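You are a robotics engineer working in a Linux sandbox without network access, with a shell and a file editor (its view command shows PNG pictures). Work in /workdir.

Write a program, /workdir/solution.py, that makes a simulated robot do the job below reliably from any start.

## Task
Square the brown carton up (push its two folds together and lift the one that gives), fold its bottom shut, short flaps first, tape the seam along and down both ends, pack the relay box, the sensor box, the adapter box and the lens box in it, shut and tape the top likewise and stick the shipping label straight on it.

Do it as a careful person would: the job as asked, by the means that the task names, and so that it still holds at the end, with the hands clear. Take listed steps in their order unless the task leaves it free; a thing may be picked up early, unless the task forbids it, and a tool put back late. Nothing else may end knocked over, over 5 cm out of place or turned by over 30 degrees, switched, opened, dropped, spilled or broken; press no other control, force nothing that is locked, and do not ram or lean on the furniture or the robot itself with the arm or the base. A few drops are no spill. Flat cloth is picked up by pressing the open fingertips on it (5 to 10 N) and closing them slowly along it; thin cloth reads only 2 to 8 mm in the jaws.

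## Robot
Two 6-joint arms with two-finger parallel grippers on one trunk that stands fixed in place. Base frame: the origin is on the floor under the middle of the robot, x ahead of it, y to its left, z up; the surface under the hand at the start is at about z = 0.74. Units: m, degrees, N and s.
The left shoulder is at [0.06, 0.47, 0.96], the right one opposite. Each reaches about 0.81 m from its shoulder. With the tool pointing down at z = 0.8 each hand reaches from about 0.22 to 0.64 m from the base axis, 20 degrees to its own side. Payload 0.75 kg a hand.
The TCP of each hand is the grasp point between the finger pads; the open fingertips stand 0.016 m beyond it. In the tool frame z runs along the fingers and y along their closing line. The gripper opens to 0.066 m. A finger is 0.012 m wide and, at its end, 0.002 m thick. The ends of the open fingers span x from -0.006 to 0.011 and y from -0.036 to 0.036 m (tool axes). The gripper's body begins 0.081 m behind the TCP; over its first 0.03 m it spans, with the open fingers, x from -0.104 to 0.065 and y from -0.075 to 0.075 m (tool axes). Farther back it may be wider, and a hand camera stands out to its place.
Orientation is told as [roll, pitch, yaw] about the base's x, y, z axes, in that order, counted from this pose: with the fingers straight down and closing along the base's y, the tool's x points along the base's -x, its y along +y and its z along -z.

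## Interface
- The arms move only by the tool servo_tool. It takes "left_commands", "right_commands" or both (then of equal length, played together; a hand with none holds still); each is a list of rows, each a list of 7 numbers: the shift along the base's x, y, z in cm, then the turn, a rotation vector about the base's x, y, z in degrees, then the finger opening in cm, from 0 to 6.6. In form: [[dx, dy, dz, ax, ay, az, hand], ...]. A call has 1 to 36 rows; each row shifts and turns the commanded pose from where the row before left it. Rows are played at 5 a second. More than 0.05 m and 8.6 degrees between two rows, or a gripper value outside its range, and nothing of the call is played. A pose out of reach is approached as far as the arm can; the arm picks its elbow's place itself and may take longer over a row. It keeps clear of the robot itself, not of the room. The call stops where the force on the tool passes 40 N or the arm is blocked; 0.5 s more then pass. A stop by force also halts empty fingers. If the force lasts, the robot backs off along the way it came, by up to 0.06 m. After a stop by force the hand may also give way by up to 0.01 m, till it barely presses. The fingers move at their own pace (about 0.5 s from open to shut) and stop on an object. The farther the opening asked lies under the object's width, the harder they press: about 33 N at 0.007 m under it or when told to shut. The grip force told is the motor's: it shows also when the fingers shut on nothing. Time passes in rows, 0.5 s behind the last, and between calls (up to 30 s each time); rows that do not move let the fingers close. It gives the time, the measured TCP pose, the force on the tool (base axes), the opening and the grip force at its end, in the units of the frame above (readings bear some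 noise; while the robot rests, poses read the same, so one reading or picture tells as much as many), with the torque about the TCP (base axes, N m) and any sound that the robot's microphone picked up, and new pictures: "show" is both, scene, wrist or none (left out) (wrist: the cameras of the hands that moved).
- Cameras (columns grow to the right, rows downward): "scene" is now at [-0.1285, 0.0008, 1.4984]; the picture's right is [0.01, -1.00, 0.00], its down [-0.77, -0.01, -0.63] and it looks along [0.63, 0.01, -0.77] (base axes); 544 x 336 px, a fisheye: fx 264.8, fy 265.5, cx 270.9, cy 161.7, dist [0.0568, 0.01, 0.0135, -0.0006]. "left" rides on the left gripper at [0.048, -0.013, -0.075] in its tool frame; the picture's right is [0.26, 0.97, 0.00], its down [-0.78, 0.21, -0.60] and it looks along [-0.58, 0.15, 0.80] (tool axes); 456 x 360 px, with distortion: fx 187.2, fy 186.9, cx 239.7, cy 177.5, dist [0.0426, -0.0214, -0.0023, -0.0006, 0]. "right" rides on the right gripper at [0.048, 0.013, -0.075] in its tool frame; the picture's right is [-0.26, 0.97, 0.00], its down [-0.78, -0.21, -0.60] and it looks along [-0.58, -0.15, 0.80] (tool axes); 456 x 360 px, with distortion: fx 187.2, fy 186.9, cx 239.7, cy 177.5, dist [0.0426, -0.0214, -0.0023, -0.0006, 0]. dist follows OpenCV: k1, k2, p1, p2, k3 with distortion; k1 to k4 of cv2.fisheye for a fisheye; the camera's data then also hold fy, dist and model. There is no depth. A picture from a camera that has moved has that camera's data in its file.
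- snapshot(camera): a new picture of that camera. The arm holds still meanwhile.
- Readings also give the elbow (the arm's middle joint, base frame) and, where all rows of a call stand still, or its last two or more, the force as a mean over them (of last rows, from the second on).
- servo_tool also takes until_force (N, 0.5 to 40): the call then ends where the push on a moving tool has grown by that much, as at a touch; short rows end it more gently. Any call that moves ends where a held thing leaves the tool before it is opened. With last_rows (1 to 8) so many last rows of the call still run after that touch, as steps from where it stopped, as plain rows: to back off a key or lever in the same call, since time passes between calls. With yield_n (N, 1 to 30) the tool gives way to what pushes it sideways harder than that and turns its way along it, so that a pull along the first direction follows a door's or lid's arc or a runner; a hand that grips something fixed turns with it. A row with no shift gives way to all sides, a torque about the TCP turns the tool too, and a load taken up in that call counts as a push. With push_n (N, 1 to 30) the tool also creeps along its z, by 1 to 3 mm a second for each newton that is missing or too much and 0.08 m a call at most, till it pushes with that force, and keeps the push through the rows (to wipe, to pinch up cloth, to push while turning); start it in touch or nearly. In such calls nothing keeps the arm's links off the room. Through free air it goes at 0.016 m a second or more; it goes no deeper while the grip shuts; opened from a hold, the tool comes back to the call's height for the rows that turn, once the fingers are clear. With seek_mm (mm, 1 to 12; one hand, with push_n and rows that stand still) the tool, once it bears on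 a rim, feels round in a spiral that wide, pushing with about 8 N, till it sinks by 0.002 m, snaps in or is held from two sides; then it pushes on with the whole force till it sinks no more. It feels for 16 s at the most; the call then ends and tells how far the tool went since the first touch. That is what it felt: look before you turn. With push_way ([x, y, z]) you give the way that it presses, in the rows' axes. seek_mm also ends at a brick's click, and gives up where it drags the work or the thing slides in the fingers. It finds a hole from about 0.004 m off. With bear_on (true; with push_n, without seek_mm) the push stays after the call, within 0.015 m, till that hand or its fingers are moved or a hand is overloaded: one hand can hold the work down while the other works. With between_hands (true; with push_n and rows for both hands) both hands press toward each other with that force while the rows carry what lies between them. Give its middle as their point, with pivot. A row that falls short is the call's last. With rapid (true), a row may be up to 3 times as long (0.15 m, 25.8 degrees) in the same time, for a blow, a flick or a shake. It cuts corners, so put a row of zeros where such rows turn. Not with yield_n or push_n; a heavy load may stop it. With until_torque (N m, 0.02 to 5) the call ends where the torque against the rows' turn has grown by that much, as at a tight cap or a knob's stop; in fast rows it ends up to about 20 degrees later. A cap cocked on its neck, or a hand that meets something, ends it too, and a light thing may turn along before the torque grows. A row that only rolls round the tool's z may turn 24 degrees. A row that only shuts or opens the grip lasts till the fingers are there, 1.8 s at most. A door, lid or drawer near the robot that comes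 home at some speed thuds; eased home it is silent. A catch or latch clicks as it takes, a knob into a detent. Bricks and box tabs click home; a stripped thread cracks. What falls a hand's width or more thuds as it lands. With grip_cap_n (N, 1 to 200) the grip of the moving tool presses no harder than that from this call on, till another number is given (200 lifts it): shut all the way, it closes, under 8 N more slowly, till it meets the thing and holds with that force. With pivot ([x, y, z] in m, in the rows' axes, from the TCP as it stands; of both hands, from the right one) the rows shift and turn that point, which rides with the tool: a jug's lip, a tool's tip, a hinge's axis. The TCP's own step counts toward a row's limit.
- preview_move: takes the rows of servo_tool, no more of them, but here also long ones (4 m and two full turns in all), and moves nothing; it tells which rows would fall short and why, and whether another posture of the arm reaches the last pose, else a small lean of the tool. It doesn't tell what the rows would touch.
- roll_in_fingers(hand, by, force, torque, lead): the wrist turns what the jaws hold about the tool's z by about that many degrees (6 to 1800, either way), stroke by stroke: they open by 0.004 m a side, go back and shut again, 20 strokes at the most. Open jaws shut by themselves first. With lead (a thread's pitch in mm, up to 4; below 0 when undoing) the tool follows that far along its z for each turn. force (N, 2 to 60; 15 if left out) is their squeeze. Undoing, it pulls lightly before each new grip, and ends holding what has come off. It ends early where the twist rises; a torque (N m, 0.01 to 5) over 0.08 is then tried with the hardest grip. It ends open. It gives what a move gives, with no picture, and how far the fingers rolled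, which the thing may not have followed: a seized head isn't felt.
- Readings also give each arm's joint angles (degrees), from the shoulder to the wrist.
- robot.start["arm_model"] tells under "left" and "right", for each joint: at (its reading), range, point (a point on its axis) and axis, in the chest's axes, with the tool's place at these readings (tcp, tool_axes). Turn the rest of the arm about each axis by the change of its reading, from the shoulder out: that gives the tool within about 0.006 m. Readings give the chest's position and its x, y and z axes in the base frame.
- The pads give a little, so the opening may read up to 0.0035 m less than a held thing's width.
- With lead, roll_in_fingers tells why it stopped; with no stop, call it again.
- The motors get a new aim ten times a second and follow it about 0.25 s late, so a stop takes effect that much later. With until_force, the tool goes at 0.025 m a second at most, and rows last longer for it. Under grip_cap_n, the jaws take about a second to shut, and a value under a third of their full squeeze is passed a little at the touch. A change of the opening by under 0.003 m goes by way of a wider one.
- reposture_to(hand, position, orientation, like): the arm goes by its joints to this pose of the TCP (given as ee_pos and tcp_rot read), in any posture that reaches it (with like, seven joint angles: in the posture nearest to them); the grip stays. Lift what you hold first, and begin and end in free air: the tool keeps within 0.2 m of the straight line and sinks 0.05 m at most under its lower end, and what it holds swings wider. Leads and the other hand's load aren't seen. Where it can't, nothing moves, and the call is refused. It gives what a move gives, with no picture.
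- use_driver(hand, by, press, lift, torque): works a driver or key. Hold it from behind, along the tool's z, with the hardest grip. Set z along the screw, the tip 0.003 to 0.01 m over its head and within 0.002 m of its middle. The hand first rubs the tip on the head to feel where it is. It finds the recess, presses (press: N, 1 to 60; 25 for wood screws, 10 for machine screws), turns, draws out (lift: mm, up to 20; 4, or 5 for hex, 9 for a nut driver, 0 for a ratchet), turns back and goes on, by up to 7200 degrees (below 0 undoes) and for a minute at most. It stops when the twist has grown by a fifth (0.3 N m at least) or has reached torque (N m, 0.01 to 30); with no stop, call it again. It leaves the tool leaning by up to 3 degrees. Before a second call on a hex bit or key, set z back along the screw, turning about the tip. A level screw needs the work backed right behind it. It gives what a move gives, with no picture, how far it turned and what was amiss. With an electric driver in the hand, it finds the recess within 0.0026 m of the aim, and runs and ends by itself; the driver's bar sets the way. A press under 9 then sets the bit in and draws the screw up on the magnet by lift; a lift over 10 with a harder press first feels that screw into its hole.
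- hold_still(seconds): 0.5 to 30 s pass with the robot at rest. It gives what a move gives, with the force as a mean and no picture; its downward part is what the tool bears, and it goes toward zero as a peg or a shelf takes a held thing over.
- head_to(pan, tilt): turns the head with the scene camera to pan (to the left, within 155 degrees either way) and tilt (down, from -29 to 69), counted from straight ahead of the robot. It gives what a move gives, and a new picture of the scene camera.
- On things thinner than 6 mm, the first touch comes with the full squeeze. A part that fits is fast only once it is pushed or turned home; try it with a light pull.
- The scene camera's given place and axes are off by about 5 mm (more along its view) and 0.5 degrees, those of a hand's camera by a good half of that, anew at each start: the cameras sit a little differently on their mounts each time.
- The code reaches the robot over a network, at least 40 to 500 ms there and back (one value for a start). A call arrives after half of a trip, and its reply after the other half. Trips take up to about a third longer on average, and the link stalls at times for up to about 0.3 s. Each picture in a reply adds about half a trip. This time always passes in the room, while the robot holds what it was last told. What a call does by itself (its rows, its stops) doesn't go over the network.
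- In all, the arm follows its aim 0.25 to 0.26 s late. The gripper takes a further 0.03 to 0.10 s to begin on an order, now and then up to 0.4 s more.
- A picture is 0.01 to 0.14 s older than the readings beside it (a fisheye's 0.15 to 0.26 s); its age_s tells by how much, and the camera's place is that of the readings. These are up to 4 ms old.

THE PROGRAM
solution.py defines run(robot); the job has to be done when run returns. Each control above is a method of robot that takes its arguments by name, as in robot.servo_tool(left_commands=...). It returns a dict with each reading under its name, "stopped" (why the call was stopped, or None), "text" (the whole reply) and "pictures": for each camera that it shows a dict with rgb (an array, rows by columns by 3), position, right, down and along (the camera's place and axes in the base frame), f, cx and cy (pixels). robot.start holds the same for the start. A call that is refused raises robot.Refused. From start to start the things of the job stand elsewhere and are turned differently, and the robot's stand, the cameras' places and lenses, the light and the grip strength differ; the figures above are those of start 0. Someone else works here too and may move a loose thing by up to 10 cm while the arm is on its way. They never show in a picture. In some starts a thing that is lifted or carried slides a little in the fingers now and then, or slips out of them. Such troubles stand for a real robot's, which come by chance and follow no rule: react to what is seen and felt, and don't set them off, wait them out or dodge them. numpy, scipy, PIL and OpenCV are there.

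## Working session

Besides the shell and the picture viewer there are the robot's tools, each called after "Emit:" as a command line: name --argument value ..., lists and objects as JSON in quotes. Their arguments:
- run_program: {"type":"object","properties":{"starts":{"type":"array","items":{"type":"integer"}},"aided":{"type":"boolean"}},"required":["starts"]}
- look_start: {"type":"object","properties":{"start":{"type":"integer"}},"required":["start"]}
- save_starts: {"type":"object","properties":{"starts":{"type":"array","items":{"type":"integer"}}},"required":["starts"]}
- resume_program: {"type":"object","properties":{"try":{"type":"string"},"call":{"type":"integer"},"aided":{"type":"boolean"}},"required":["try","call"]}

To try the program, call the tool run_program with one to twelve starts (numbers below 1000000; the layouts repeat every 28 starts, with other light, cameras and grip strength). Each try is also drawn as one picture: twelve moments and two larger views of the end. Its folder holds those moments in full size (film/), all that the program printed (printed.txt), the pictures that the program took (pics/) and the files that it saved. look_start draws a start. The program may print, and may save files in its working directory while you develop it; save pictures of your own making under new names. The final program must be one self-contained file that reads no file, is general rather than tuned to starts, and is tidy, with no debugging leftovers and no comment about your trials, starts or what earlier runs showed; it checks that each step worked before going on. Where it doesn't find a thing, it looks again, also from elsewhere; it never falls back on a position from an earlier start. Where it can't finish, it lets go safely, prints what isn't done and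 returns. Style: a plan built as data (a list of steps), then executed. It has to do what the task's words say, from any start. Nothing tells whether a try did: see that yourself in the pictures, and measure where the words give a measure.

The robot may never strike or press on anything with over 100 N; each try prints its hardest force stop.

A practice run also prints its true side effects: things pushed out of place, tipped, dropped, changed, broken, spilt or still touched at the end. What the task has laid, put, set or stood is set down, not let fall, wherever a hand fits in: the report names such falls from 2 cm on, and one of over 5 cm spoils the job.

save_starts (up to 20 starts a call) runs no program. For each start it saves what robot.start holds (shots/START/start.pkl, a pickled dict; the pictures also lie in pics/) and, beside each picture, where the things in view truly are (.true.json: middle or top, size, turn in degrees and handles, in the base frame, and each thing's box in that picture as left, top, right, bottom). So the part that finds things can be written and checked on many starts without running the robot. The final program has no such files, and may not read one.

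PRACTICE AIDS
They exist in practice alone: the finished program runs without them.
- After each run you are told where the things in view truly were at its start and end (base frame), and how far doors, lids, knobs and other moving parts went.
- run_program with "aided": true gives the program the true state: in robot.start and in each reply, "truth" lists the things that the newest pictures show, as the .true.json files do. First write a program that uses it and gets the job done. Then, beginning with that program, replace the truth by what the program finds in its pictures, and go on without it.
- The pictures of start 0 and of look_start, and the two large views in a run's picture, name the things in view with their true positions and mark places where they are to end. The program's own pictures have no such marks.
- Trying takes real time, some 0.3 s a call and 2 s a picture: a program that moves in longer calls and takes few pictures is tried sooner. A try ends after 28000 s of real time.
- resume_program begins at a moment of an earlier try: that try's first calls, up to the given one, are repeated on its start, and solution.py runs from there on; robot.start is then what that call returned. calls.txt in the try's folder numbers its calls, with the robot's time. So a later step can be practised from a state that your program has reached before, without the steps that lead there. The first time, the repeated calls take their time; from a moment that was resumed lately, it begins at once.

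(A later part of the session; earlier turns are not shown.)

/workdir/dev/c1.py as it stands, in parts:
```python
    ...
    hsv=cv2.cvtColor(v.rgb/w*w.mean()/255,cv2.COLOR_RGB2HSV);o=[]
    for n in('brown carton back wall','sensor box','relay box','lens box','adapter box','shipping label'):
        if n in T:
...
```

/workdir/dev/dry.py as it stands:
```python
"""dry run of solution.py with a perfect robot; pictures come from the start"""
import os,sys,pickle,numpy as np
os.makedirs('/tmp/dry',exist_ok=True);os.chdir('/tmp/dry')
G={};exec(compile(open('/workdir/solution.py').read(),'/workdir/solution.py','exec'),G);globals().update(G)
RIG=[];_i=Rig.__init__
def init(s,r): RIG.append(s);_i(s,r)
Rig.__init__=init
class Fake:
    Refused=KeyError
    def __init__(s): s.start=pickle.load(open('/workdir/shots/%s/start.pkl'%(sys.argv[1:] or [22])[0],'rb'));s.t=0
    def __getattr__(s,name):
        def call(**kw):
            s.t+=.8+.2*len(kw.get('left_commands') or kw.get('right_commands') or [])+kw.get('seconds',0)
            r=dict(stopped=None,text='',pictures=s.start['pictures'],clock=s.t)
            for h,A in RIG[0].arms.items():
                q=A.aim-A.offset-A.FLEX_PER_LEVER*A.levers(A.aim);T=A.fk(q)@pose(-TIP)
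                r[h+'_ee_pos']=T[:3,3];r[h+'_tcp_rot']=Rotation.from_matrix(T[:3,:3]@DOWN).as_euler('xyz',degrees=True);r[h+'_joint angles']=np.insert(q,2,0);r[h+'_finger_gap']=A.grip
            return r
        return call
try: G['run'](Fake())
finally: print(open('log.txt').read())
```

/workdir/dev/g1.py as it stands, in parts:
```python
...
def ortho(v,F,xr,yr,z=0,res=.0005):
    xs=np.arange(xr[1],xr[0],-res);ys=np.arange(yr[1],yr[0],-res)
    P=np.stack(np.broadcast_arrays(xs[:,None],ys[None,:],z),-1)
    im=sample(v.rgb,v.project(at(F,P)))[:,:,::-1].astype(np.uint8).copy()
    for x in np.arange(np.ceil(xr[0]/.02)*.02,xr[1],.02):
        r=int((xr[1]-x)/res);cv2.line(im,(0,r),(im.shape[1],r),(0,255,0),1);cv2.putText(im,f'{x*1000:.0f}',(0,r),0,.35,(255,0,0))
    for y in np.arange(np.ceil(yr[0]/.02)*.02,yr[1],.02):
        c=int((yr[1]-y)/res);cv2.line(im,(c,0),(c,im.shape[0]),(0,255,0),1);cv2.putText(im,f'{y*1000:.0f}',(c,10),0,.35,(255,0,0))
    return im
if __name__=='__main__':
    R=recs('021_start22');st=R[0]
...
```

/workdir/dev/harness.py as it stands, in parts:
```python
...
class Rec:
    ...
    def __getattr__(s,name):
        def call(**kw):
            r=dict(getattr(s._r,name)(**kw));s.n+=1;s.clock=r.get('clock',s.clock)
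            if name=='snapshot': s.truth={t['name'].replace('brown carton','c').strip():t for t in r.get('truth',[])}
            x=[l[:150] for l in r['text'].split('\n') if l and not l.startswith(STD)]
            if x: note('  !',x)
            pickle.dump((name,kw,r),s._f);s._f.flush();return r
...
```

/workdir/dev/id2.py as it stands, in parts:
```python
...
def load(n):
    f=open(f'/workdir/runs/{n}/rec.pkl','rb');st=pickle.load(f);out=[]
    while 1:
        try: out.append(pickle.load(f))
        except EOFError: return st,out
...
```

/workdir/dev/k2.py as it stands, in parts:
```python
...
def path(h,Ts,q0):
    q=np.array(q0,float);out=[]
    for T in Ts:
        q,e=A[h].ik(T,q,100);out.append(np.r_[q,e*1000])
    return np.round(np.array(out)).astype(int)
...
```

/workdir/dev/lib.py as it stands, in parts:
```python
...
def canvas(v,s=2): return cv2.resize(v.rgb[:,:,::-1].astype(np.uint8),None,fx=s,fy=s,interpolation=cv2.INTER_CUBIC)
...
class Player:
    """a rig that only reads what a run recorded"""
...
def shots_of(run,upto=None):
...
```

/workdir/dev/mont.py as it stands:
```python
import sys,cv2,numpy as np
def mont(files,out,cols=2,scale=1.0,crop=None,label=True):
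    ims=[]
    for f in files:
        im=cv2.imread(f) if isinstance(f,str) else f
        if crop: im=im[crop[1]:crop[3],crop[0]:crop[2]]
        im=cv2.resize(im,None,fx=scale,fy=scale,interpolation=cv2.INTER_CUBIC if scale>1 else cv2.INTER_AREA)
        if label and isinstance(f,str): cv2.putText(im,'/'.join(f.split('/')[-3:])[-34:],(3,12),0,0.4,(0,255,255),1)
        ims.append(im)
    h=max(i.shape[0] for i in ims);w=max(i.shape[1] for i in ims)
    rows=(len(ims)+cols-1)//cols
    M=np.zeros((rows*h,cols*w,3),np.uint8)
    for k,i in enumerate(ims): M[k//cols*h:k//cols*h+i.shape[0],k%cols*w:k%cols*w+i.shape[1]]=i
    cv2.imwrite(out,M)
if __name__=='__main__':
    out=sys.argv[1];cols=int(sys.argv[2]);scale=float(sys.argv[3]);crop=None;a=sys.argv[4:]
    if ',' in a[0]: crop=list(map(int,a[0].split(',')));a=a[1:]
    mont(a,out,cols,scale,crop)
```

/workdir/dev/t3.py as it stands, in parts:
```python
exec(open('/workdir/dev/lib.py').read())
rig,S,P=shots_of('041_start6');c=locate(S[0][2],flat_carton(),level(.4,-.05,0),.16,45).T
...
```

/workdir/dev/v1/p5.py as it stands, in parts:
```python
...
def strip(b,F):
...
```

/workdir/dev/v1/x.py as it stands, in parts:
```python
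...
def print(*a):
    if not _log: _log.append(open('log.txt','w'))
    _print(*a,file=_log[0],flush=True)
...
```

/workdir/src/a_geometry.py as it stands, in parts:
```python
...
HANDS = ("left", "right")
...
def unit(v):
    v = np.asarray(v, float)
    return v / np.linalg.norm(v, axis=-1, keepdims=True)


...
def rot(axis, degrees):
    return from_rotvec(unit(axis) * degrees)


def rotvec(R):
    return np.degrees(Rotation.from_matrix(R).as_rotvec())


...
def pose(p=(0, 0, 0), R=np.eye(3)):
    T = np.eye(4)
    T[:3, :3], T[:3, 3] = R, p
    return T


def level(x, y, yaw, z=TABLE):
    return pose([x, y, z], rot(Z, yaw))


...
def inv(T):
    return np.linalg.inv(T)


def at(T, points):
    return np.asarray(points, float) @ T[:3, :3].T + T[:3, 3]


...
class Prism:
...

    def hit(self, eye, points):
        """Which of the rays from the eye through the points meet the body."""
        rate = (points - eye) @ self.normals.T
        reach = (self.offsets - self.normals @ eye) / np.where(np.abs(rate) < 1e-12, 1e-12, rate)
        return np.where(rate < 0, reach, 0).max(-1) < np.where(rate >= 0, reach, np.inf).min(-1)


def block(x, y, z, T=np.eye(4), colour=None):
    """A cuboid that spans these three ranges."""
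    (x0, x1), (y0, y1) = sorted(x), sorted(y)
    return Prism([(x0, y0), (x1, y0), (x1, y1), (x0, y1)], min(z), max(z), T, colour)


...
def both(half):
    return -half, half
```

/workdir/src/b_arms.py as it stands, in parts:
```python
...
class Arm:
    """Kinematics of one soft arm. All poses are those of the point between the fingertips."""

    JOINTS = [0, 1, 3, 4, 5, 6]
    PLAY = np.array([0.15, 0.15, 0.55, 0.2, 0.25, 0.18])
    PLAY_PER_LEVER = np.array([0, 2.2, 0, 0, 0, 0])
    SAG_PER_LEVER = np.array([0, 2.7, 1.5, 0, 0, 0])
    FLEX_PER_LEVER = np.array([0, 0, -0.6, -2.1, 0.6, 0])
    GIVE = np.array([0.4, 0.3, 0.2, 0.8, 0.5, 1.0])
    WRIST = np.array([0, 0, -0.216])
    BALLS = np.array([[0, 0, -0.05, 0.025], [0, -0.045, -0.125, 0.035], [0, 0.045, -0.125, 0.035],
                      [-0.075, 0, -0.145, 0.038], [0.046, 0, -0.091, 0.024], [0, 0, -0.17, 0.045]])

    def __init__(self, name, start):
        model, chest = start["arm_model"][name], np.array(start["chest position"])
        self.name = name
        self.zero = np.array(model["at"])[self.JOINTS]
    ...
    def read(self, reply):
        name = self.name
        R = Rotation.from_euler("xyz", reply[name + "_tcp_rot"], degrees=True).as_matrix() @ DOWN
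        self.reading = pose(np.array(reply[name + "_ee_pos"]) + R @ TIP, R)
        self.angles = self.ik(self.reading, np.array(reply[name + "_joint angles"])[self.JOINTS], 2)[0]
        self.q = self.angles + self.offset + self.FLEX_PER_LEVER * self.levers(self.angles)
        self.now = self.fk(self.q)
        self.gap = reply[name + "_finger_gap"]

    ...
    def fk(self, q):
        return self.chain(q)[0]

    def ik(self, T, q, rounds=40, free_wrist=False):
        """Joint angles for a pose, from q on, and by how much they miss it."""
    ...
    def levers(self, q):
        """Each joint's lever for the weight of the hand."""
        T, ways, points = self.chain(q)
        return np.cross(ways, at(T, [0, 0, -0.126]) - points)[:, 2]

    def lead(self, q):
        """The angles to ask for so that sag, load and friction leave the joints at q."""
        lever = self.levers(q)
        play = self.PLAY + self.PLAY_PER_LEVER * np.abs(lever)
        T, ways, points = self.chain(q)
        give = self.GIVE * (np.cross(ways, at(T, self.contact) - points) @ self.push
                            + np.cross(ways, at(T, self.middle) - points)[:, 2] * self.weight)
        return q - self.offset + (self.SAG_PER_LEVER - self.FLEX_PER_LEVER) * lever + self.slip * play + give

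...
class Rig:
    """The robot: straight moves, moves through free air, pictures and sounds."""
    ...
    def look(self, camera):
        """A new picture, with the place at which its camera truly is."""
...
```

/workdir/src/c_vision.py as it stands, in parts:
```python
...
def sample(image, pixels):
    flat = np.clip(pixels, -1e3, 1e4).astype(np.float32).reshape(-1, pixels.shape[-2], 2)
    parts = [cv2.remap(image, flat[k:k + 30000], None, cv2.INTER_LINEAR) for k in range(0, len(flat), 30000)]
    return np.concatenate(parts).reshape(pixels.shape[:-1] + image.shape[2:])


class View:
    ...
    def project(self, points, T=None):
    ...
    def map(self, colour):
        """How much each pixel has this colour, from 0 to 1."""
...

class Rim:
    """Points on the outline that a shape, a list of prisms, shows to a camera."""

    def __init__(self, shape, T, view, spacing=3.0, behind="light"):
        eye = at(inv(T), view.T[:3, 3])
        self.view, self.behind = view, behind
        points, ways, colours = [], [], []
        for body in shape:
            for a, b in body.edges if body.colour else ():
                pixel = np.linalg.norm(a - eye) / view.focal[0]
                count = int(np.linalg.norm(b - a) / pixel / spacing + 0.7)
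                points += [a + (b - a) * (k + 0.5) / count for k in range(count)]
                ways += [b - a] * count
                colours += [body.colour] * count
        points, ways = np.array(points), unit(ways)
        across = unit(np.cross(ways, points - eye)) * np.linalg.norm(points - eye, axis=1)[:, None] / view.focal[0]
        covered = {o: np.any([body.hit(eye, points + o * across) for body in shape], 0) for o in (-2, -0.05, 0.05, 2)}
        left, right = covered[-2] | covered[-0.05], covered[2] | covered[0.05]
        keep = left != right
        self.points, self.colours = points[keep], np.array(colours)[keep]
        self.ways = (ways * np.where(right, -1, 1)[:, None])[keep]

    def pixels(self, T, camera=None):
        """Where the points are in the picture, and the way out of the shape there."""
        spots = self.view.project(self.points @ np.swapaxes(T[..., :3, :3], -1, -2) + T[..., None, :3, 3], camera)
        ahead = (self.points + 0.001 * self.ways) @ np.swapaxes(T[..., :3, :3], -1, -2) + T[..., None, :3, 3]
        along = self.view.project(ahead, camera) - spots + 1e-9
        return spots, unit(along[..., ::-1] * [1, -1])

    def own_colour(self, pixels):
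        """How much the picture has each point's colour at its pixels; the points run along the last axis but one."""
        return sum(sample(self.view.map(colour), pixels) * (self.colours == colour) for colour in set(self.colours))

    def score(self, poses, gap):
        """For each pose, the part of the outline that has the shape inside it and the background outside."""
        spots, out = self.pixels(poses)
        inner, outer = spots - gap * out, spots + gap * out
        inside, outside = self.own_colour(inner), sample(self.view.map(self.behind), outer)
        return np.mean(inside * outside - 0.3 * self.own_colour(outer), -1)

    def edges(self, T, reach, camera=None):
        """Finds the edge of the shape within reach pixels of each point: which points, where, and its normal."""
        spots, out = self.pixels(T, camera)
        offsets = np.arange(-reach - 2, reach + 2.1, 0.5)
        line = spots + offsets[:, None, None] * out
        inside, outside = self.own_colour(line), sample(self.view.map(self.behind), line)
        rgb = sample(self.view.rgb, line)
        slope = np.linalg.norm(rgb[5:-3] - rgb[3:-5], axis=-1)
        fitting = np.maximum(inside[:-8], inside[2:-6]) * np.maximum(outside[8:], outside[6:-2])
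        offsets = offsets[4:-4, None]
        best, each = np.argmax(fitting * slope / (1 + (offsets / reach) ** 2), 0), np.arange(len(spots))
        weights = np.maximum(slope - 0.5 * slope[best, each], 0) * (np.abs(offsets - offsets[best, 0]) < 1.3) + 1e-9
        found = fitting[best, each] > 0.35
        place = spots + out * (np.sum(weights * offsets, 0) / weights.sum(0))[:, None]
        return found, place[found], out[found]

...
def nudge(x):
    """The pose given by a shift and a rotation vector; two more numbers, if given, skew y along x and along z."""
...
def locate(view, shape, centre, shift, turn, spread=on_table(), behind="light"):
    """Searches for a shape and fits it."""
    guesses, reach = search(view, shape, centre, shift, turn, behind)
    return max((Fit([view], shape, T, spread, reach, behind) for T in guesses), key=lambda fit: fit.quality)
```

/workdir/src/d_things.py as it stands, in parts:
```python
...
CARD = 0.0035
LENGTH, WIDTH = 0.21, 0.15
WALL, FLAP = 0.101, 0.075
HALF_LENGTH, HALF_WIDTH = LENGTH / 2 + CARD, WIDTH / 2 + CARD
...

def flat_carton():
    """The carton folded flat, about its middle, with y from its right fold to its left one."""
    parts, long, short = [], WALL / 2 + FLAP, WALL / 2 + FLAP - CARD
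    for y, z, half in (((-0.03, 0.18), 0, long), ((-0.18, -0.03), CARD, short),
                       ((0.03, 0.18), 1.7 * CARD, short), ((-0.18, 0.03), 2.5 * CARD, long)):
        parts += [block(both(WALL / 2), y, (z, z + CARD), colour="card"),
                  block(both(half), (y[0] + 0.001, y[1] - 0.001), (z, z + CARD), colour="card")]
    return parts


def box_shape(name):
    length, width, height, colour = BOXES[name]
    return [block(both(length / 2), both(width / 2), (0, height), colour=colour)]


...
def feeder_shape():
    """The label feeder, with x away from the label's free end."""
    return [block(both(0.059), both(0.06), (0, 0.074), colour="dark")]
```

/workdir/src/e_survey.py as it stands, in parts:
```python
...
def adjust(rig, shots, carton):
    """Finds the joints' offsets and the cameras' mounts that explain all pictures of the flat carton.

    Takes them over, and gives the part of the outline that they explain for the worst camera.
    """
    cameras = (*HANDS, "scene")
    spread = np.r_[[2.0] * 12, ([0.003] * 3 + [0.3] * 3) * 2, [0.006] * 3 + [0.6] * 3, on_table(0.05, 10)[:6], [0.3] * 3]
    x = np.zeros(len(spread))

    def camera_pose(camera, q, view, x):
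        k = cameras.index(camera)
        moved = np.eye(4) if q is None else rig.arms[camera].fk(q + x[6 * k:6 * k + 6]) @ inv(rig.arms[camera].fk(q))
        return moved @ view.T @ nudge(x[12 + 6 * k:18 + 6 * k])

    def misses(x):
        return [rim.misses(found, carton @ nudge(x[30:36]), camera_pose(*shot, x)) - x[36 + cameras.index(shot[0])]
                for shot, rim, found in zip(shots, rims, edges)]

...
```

View /workdir/view/a.png

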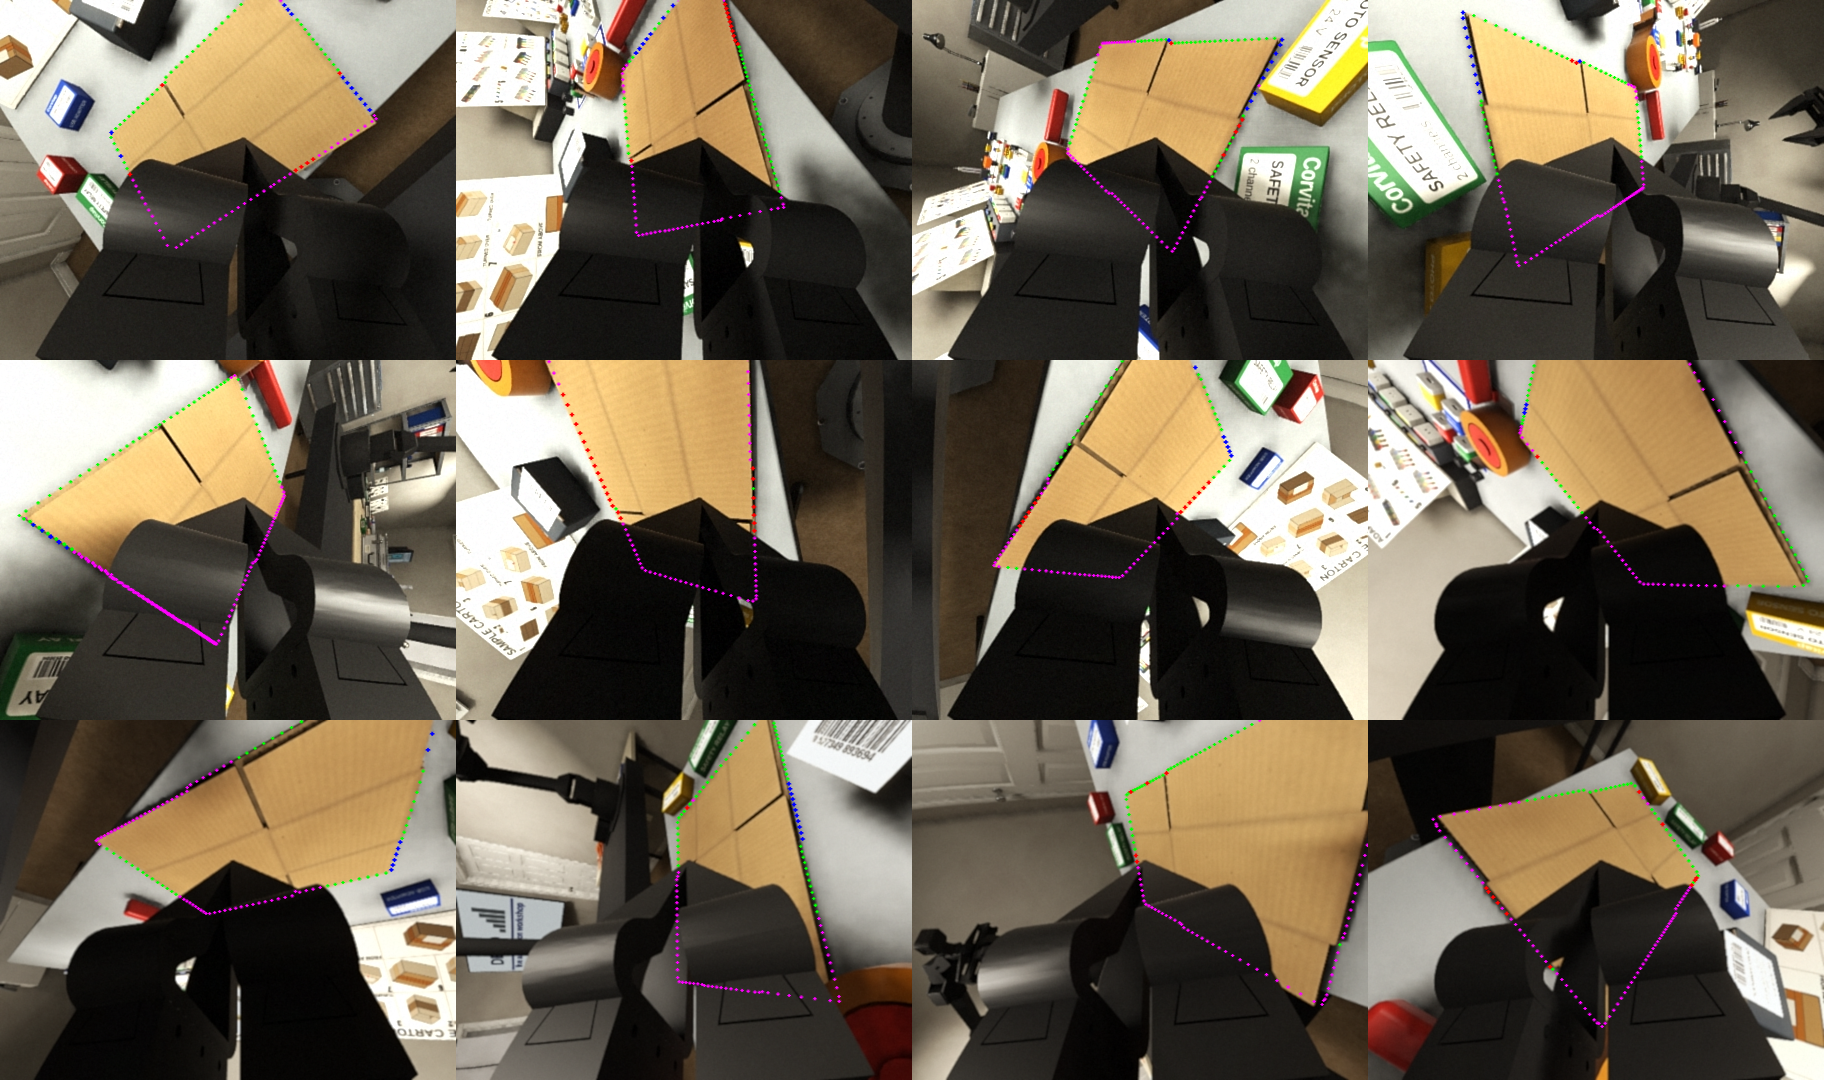

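```bash
cd /workdir; python3 - <<'E'
s=open('src/d_things.py').read()
a=s.index('def flat_carton');b=s.index('def box_shape')
s=s[:a]+'''def flat_carton():
    """The carton folded flat, about its middle, with y from its right fold to its left one."""
    slant, parts = rot(X, -2), []
    panels = ((pose([0, 0.18, CARD]), LENGTH, -CARD), (pose([0, -0.03, CARD], slant), WIDTH, -CARD),
              (pose([0, 0.18, CARD], slant), WIDTH, CARD), (pose([0, 0.03, 2.5 * CARD]), LENGTH, CARD))
    for T, size, thick in panels:
        half = WALL / 2 - CARD * (size == WIDTH)
        parts += [block(both(half), (-size, 0), (0, thick), T, "card"),
                  block(both(half + FLAP + 0.001), (INSET - size, -INSET), (0, thick), T, "card")]
    return parts


'''+s[b:]
s=s.replace('WALL, FLAP = 0.101, 0.075','WALL, FLAP, INSET = 0.101, 0.075, 0.003')
open('src/d_things.py','w').write(s)
E
cat > dev/t4.py <<'E'
exec(open('/workdir/dev/lib.py').read())
import collections;D=collections.defaultdict(list);keep=[]
for st in (0,1,4,5,6,9,22):
    rig,S,P=shots_of(f'041_start{st}');c=locate(S[0][2],flat_carton(),level(.4,-.05,0),.16,45).T
    t=[t for t in P.start['truth'] if t['name']=='brown carton'][0];tr=level(*t['centre'][:2],t['yaw']+90)@pose([0,-.075,0])
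    adjust(rig,S[:-1],c);shots,rims,edges,M,cams,C,x=adjust.last;print('    err',((C-tr)[:2,3]*1000).round(1),np.median(np.abs(np.concatenate(M))).round(2))
    keep.append((st,rig.arms,tr,C,x,[(s[0],s[1],s[2].T,cam,rim.points[e[0]],e[1],e[2],m,(s[2].focal,s[2].centre,s[2].dist,s[2].fisheye)) for s,rim,e,m,cam in zip(shots,rims,edges,M,cams)]))
    for s,rim,e,m,cam in zip(shots,rims,edges,M,cams):
        if s[0]=='scene': continue
        p=rim.points[e[0]];w=rim.ways[e[0]];k=np.linalg.norm(at(C,p)-cam[:3,3],axis=1)/187*1000
        for p,w,v in zip(p,w,(m+x[36+HANDS.index(s[0])])*k):
            if abs(w[0])>.9: key=('fold',round(p[1],3),round(p[2],3))
            elif abs(w[1])>.9: key=('end',round(p[0],3),'up' if p[2]>.0053 else 'lo')
            else: continue
            D[key].append(v)
for k in sorted(D,key=str):
    if len(D[k])>40: print(k,len(D[k]),np.median(D[k]).round(1))
pickle.dump([(a,{h:None for h in b},*r) for a,b,*r in keep],open('/tmp/keep.pkl','wb'))
E
python3 dev/t4.py | sed 's/np.float64//g' | cut -c1-260
```

```text
adjust [-1.1  -0.38  0.14  2.89 -0.46 -0.79 -0.6  -0.49  0.5   1.81 -1.27  1.71] [-0.6  0.4  0.2 -0.  -0.   0.  -1.6  0.1 -2.7 -0.2  0.2  0.2  0.2 -0.9  1.2  0.1 -0.1  0.1] [-0.17 -0.08  0.04] {'left': (0.91), 'right': (0.96), 'scene': (0.99)} (399.8 -43.7 740
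    err [1.9 0.4] 0.18
adjust [-1.1  -0.38  0.33  1.47  0.64 -1.2  -1.03 -0.21  0.19  3.11 -1.18 -1.84] [ 1.9 -1.8 -2.8  0.2  0.   0.   0.3 -2.3  0.5 -0.3 -0.1 -0.1 -1.5  3.7 -0.1 -0.4 -0.3  0.2] [-0.26 -0.1  -0.06] {'left': (0.95), 'right': (0.95), 'scene': (0.99)} (420.9 -63.9 740
    err [1.3 2.1] 0.23
adjust [ 0.03 -0.41  0.01  0.53 -0.28  0.57  0.87  0.13 -0.24 -3.17  0.19  0.73] [-0.1  0.2 -3.3  0.1  0.1  0.   0.7  0.5  4.2 -0.   0.1  0.   3.7  1.9 -0.2  0.1  0.5  0.2] [-0.26  0.09 -0.11] {'left': (0.95), 'right': (0.92), 'scene': (0.9)} (356.0 -52.7 740.
    err [-0.7 -1.6] 0.21
adjust [ 0.09 -0.35  0.38  0.41  0.4   5.74 -0.89 -0.15 -0.05  1.96  2.12  2.87] [ 1.4 -4.4  1.3  0.1  0.3  0.1  0.3 -1.6  2.7 -0.2 -0.1  0.  -0.   1.4  4.3 -0.   0.2  0.3] [-0.03  0.02  0.17] {'left': (0.94), 'right': (0.96), 'scene': (0.96)} (372.4 -49.7 740
    err [-5.2 -0.8] 0.16
adjust [ 0.34 -0.38 -0.3   1.78 -1.42  1.22 -0.9  -0.22 -0.11  0.29  2.04  2.82] [ 0.1  1.7 -0.6  0.1  0.1  0.   2.1 -0.8 -0.6  0.1 -0.   0.1  5.5  2.9 -2.  -0.3  1.   0.1] [ 0.01  0.   -0.11] {'left': (0.93), 'right': (0.89), 'scene': (0.98)} (387.6 -50.4 740
    err [-0.5 -4.4] 0.19
adjust [-0.24 -0.45  0.63  0.45 -0.43 -2.6  -0.18 -0.17 -0.09  1.01  0.18  6.92] [ 0.6 -2.9 -4.3 -0.  -0.1 -0.  -0.5 -2.8  1.4  0.2  0.   0.2  1.1  1.3  1.1 -0.1 -0.   0.3] [-0.34 -0.14 -0.02] {'left': (0.98), 'right': (0.95), 'scene': (0.98)} (392.9 -51.1 740
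    err [-1. -0.] 0.25
adjust [-0.03 -0.28 -0.02  0.1   0.25  0.    0.33  0.08 -0.12 -1.71  0.37 -1.74] [ 2.1 -0.   2.8 -0.3  0.  -0.   2.3  0.3  2.7 -0.3 -0.  -0.1  0.8 -0.3 -0.4  0.1  0.2  0.2] [-0.12  0.1  -0.04] {'left': (0.95), 'right': (0.89), 'scene': (0.98)} (409.2 -45.5 740
    err [-0.8 -0.5] 0.28
('end', (-0.123), 'up') 175 -0.3
('end', (-0.126), 'lo') 639 -0.2
('end', (-0.126), 'up') 713 -0.2
('end', (0.123), 'up') 446 -0.4
('end', (0.126), 'lo') 400 -0.1
('end', (0.126), 'up') 910 -0.1
('fold', (-0.177), (0.005)) 91 0.0
('fold', (-0.177), (0.012)) 468 -0.4
('fold', (-0.18), (0.005)) 76 0.3
('fold', (-0.18), (0.012)) 368 -0.0
('fold', (0.177), (0.0)) 196 -0.6
('fold', (0.177), (0.007)) 455 -0.1
('fold', (0.18), (0.0)) 131 0.3
('fold', (0.18), (0.007)) 354 0.3
```

```bash
cd /workdir; sed -i 's/WALL, FLAP, INSET = 0.101, 0.075, 0.003/WALL, FLAP = 0.101, 0.0755/; s/block(both(half + FLAP + 0.001), (INSET - size, -INSET)/block(both(half + FLAP), (CARD - size, -CARD)/' src/d_things.py
sed -i 's/np.r_\[\[2.0\] \* 12,/np.r_[[0.8, 0.4, 0.4, 2.0, 1.3, 3.5] * 2,/' src/e_survey.py
cat > dev/t5.py <<'E'
exec(open('/workdir/dev/lib.py').read())
sets=[]
for st in (0,1,4,5,6,9,22):
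    rig,S,P=shots_of(f'041_start{st}');c=locate(S[0][2],flat_carton(),level(.4,-.05,0),.16,45).T
    t=[t for t in P.start['truth'] if t['name']=='brown carton'][0];tr=level(*t['centre'][:2],t['yaw']+90)@pose([0,-.075,0])
    note=lambda *a:0;adjust(rig,S[:-1],c);shots,rims,edges,M,cams,C,x=adjust.last;print('    err',((C-tr)[:2,3]*1000).round(1),np.median(np.abs(np.concatenate(M))).round(2))
    # linearise: unknowns 39 own + 6 flex
    def mis(x):
        o=[]
        for (c,q,v),rim,e in zip(shots,rims,edges):
            k=(*HANDS,'scene').index(c);A=rig.arms.get(c)
            mv=np.eye(4) if q is None else A.fk(q+x[6*k:6*k+6]+x[39:]*A.levers(q))@inv(A.fk(q))
            o.append(rim.misses(e,tr@nudge(x[30:36]),mv@v.T@nudge(x[12+6*k:18+6*k]))-x[36+k])
        return np.concatenate(o)
    d=inv(tr)@C;x0=np.r_[x,np.zeros(6)];x0[30:36]=np.r_[d[:3,3],rotvec(d[:3,:3])]
    sp=np.r_[[0.8,0.4,0.4,2,1.3,3.5]*2,([.003]*3+[.3]*3)*2,[.006]*3+[.6]*3,.0005,.0005,1e-6,1e-4,1e-4,.3,[.3]*3,[3]*6]
    m=mis(x0);J=np.column_stack([(mis(x0+.01*sp*(np.arange(45)==k))-m)/.01 for k in range(45)]);w=np.sqrt(2/(1+(m/.5)**2))
    sets.append((J*w[:,None],(m-J@(x0/sp))*w))
n=39*len(sets)+6;H=np.eye(n);g=np.zeros(n)
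for i,(J,m) in enumerate(sets):
    I=np.r_[39*i:39*i+39,n-6:n];H[np.ix_(I,I)]+=J.T@J;g[I]-=J.T@m
y=np.linalg.solve(H,g);print('flex',(y[-6:]*3).round(2),(np.sqrt(np.diag(np.linalg.inv(H))[-6:])*3).round(2))
O=np.array([y[39*i:39*i+39]*sp[:39] for i in range(len(sets))]);print(O[:,:12].round(2));print(O[:,:12].mean(0).round(2));print((O[:,12:30]*np.tile([1e3]*3+[1]*3,3)).mean(0).round(1))
E
python3 dev/t5.py
```

```text
    err [ 1.6 -0.3] 0.15
    err [0.8 1.8] 0.24
    err [-0.5 -1.9] 0.22
    err [-5.1 -0.8] 0.18
    err [-0.9 -4.7] 0.19
    err [-0.9  0. ] 0.21
    err [-0.7 -0.5] 0.27
flex [ 0.   -0.04  0.31  1.94  0.12  0.68] [3.   0.09 0.18 0.27 0.32 2.89]
[[-1.   -0.17  0.01  2.86 -0.38 -0.59 -0.54 -0.21  0.41  1.78 -1.14  1.83]
 [-1.01 -0.14  0.18  1.44  0.68 -1.07 -1.    0.02  0.15  3.1  -1.09 -1.88]
 [-0.02 -0.17 -0.09  0.51 -0.21  0.63  0.93  0.14 -0.27 -3.17  0.19  0.73]
 [-0.14 -0.19  0.23  0.39  0.43  5.75 -1.05 -0.11 -0.21  1.89  2.12  2.82]
 [ 0.28 -0.04 -0.44  1.76 -1.27  1.48 -0.78 -0.15 -0.21  0.25  2.04  2.84]
 [-0.28 -0.28  0.51  0.42 -0.36 -2.72 -0.2   0.   -0.18  0.98  0.22  7.08]
 [-0.06 -0.08 -0.15  0.07  0.31 -0.03  0.31  0.18 -0.19 -1.73  0.4  -1.78]]
[-0.32 -0.15  0.03  1.06 -0.11  0.49 -0.33 -0.02 -0.07  0.44  0.39  1.66]
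[ 0.8 -0.5 -1.1  0.   0.   0.   0.5 -0.7  1.5 -0.1  0.   0.   1.7  1.9  2.4 -0.   0.2  0.2]
```

```bash
cd /workdir; python3 - <<'E'
s=open('src/b_arms.py').read()
s=s.replace("    FLEX_PER_LEVER = np.array([0, 0, -0.6, -2.1, 0.6, 0])\n","")
s=s.replace("""        self.angles = self.ik(self.reading, np.array(reply[name + "_joint angles"])[self.JOINTS], 2)[0]
        self.q = self.angles + self.offset + self.FLEX_PER_LEVER * self.levers(self.angles)
""","""        self.q = self.ik(self.reading, np.array(reply[name + "_joint angles"])[self.JOINTS], 2)[0] + self.offset
""")
s=s.replace("(self.SAG_PER_LEVER - self.FLEX_PER_LEVER) * lever","self.SAG_PER_LEVER * lever")
open('src/b_arms.py','w').write(s)
s=open('dev/dry.py').read().replace("-A.FLEX_PER_LEVER*A.levers(A.aim)","");open('dev/dry.py','w').write(s)
E
cat >> dev/lib.py <<'E'
def rig22(run):
    """rig for old runs on start 22 with the calibration of 041"""
    if not os.path.exists('/tmp/c22.pkl'):
        rig,S,P=shots_of('041_start22');adjust(rig,S[:-1],locate(S[0][2],flat_carton(),level(.4,-.05,0),.16,45).T)
        pickle.dump((rig.mounts,{h:a.offset for h,a in rig.arms.items()},rig.whites),open('/tmp/c22.pkl','wb'))
    m,o,w=pickle.load(open('/tmp/c22.pkl','rb'));P=Player(run);rig=Rig(P);rig.mounts=m;rig.whites=w
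    for h in HANDS: rig.arms[h].offset=o[h]
    return rig,P
def view_at(rig,P,k):
    P.k=k;return rig.look(P.R[k][1]['camera'])
def truth_at(P,k): return {t['name'].replace('brown carton','c').strip():t for t in P.R[k][2].get('truth',[])}
E
cat > dev/t6.py <<'E'
exec(open('/workdir/dev/lib.py').read())
rig,P=rig22('040');ims=[]
for k in range(1,len(P.R)):
    if P.R[k][0]=='snapshot' and P.R[k][1]['camera']=='right':
        v=view_at(rig,P,k);print(k,truth_at(P,k).get('red tape gun'));ims.append(canvas(v,1.5))
mont(ims[:4],'view/a.png',2,1)
E
python3 dev/t6.py | cut -c1-250
```

```text
adjust [-0.03 -0.01 -0.13  0.07  0.36  0.01  0.33  0.24 -0.14 -1.72  0.43 -1.76] [ 1.9  0.3  2.9 -0.3  0.   0.   2.   0.3  3.2 -0.3  0.  -0.   0.8 -0.   0.4  0.2  0.2  0.4] [-0.09  0.18 -0.02] {'left': np.float64(0.97), 'right': np.float64(0.9), 'sce
69 {'name': 'red tape gun', 'centre': [0.438, -0.319, 0.898], 'size': [0.307, 0.125, 0.058], 'yaw': 105.0, 'tilt': 90, 'foot_top_z': [0.774, 1.022], 'handles': [[0.458, -0.393, 0.955]]}
106 {'name': 'red tape gun', 'centre': [0.408, -0.34, 0.897], 'size': [0.307, 0.125, 0.058], 'yaw': 95.0, 'tilt': 90, 'foot_top_z': [0.773, 1.021], 'handles': [[0.415, -0.416, 0.954]]}
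245 {'name': 'red tape gun', 'centre': [0.416, -0.306, 0.826], 'size': [0.307, 0.125, 0.058], 'yaw': 99.0, 'tilt': 90, 'foot_top_z': [0.701, 0.95], 'handles': [[0.428, -0.381, 0.883]]}
286 {'name': 'red tape gun', 'centre': [0.412, -0.349, 0.825], 'size': [0.307, 0.125, 0.058], 'yaw': 95.0, 'tilt': 90, 'foot_top_z': [0.702, 0.949], 'handles': [[0.419, -0.425, 0.882]]}
322 {'name': 'red tape gun', 'centre': [0.48, -0.312, 0.769], 'size': [0.307, 0.125, 0.058], 'yaw': 4.0, 'tilt': 0, 'foot_top_z': [0.74, 0.798], 'handles': [[0.387, -0.335, 0.769]]}
```

View /workdir/view/a.png

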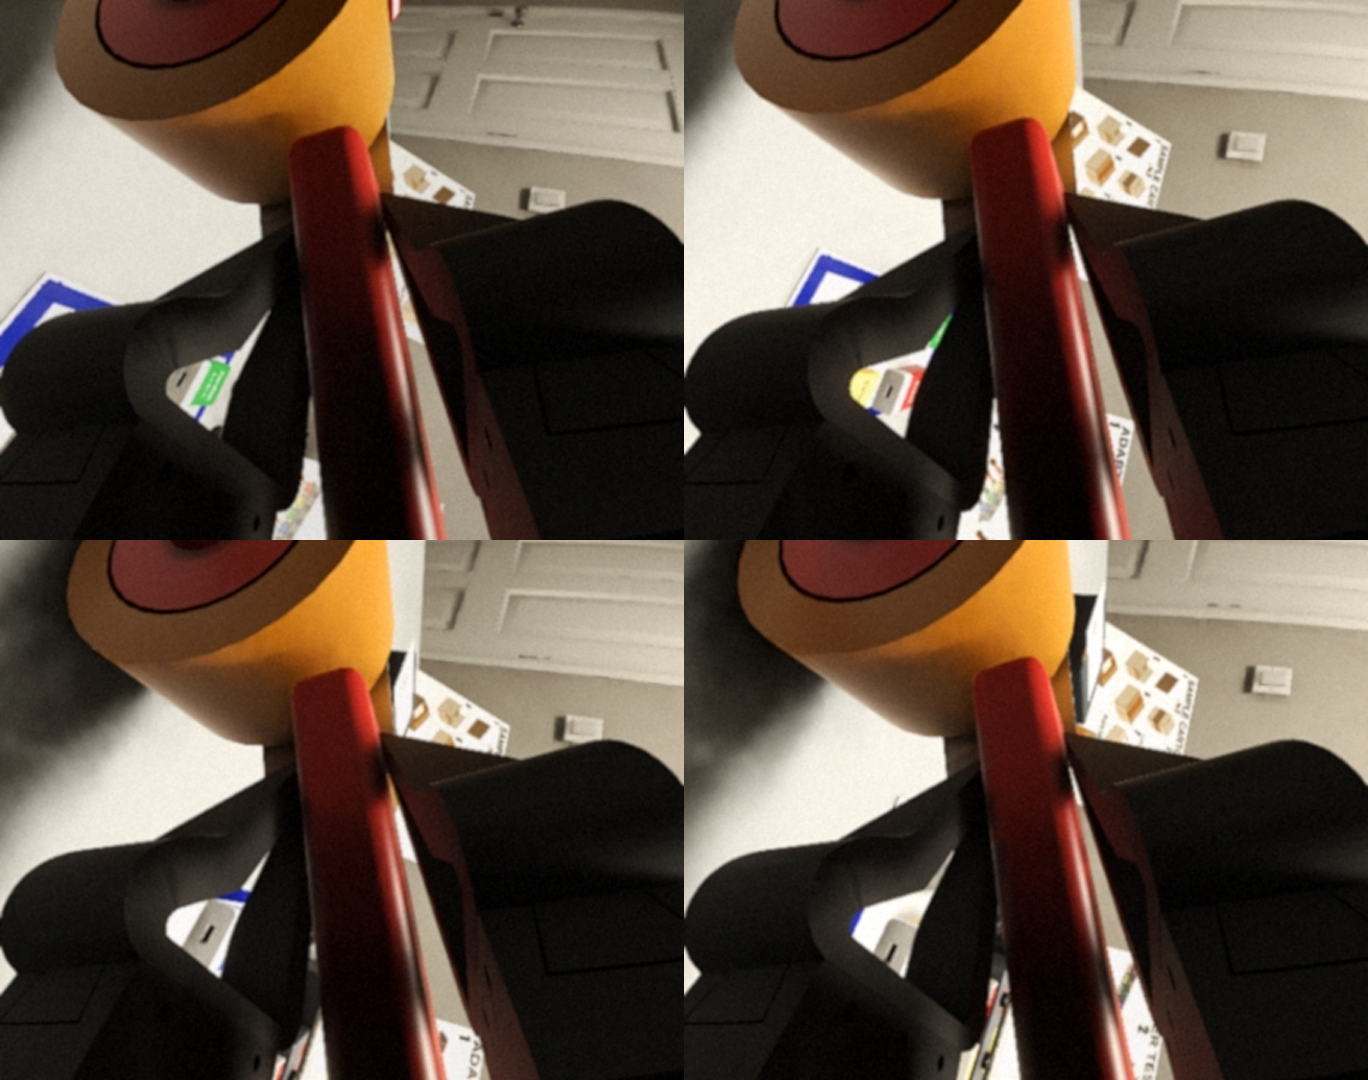

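```bash
cd /workdir; python3 - <<'E'
s=open('src/a_geometry.py').read()
s=s.replace('''    def hit(self, eye, points):
        """Which of the rays from the eye through the points meet the body."""
        rate = (points - eye) @ self.normals.T
        reach = (self.offsets - self.normals @ eye) / np.where(np.abs(rate) < 1e-12, 1e-12, rate)
        return np.where(rate < 0, reach, 0).max(-1) < np.where(rate >= 0, reach, np.inf).min(-1)
''','''    def depth(self, eye, points):
        """Where the rays from the eye through the points enter the body: 1 at the point, infinite for a miss."""
        rate = (points - eye) @ self.normals.T
        rate[np.abs(rate) < 1e-12] = 1e-12
        reach = (self.offsets - self.normals @ eye) / rate
        enter, leave = np.where(rate < 0, reach, 0).max(-1), np.where(rate > 0, reach, np.inf).min(-1)
        return np.where(enter < leave, enter, np.inf)
''')
open('src/a_geometry.py','w').write(s)
s=open('src/c_vision.py').read()
a=s.index('class Rim:');b=s.index('    def pixels(self, T')
s=s[:a]+'''class Rim:
    """Points on the outline that a shape, a list of prisms, shows to a camera.

    The outline is that against a background of the colour named behind. With none named,
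    it is the outline of each coloured part against whatever else.
    """

    def __init__(self, shape, T, view, spacing=3.0, behind="light"):
        eye = at(inv(T), view.T[:3, 3])
        self.view, self.behind = view, behind
        points, ways, colours = [], [], []
        for body in shape:
            for a, b in body.edges if body.colour else ():
                pixel = np.linalg.norm(a - eye) / view.focal[0]
                count = int(np.linalg.norm(b - a) / pixel / spacing + 0.7)
                points += [a + (b - a) * (k + 0.5) / count for k in range(count)]
                ways += [b - a] * count
                colours += [body.colour] * count
        points, ways, colours = np.array(points), unit(ways), np.array(colours)
        across = unit(np.cross(ways, points - eye)) * np.linalg.norm(points - eye, axis=1)[:, None] / view.focal[0]

        def covered(*offsets):
            depths = np.array([[body.depth(eye, points + o * across) for body in shape] for o in offsets]).min(0)
            alike = np.array([(colours == body.colour) | bool(behind) for body in shape])
            return np.any((depths < 0.995) | (alike & np.isfinite(depths)), 0)

        left, right = covered(-2, -0.05), covered(2, 0.05)
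        keep = left != right
        self.points, self.colours = points[keep], colours[keep]
        self.ways = (ways * np.where(right, -1, 1)[:, None])[keep]

'''+s[b:]
s=s.replace('''    def score(self, poses, gap):''','''    def background(self, pixels):
        return sample(self.view.map(self.behind), pixels) if self.behind else 1 - self.own_colour(pixels)

    def score(self, poses, gap):''')
s=s.replace("sample(self.view.map(self.behind), outer)","self.background(outer)").replace("sample(self.view.map(self.behind), line)","self.background(line)")
open('src/c_vision.py','w').write(s)
E
cat > dev/t7.py <<'E'
exec(open('/workdir/dev/lib.py').read())
note=lambda *a:0
if not os.path.exists('/tmp/v41.pkl'):
  o=[]
  for st in (0,1,4,5,6,9,22):
    rig,S,P=shots_of(f'041_start{st}');adjust(rig,S[:-1],locate(S[0][2],flat_carton(),level(.4,-.05,0),.16,45).T);shots,rims,edges,M,cams,C,x=adjust.last
    for s,c in zip(shots,cams): s[2].T=c;s[2].maps={}
    T={}
    for r in [P.start]+[r[2] for r in P.R[1:]]:
        for t in r.get('truth',[]): T[t['name']]=t
    o.append((st,T,[s[2] for s in shots]))
  pickle.dump(o,open('/tmp/v41.pkl','wb'))
o=pickle.load(open('/tmp/v41.pkl','rb'))
def ortho(v,F,xr,yr,z=0,res=.0005):
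    xs=np.arange(xr[1],xr[0],-res);ys=np.arange(yr[1],yr[0],-res)
    P=np.stack(np.broadcast_arrays(xs[:,None],ys[None,:],z),-1)
    im=sample(v.rgb,v.project(at(F,P)))[:,:,::-1].astype(np.uint8).copy()
    for x in np.arange(np.ceil(xr[0]/.02)*.02,xr[1],.02):
        r=int((xr[1]-x)/res);cv2.line(im,(0,r),(im.shape[1],r),(0,255,0),1);cv2.putText(im,f'{x*1000:.0f}',(0,r),0,.35,(255,0,0))
    for y in np.arange(np.ceil(yr[0]/.02)*.02,yr[1],.02):
        c=int((yr[1]-y)/res);cv2.line(im,(c,0),(c,im.shape[0]),(0,255,0),1);cv2.putText(im,f'{y*1000:.0f}',(c,10),0,.35,(255,0,0))
    return im
if __name__=='__main__':
  ims=[]
  for st,T,V in o[:1]+o[-1:]:
    t=T['red tape gun'];G=level(*t['centre'][:2],t['yaw'],.769)@pose([.1415,-.0495,0])
    for k in(0,2,5): ims.append(ortho(V[k],G,(-.31,.03),(-.04,.13),.025,.0006))
    print(T.get('label feeder'),T['shipping label'])
  mont(ims,'view/a.png',6)
E
python3 dev/t7.py
```

```text
{'name': 'label feeder', 'centre': [0.649, -0.137, 0.777], 'size': [0.12, 0.118, 0.075], 'yaw': -77.0, 'tilt': 0, 'foot_top_z': [0.74, 0.815]} {'name': 'shipping label', 'centre': [0.624, -0.143, 0.815], 'size': [0.076, 0.114, 0.0], 'yaw': -77.0, 'tilt': 0, 'foot_top_z': [0.814, 0.816]}
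{'name': 'label feeder', 'centre': [0.661, -0.115, 0.777], 'size': [0.12, 0.118, 0.075], 'yaw': -90.0, 'tilt': 0, 'foot_top_z': [0.74, 0.815]} {'name': 'shipping label', 'centre': [0.635, -0.115, 0.815], 'size': [0.076, 0.114, 0.0], 'yaw': -90.0, 'tilt': 0, 'foot_top_z': [0.814, 0.816]}
```

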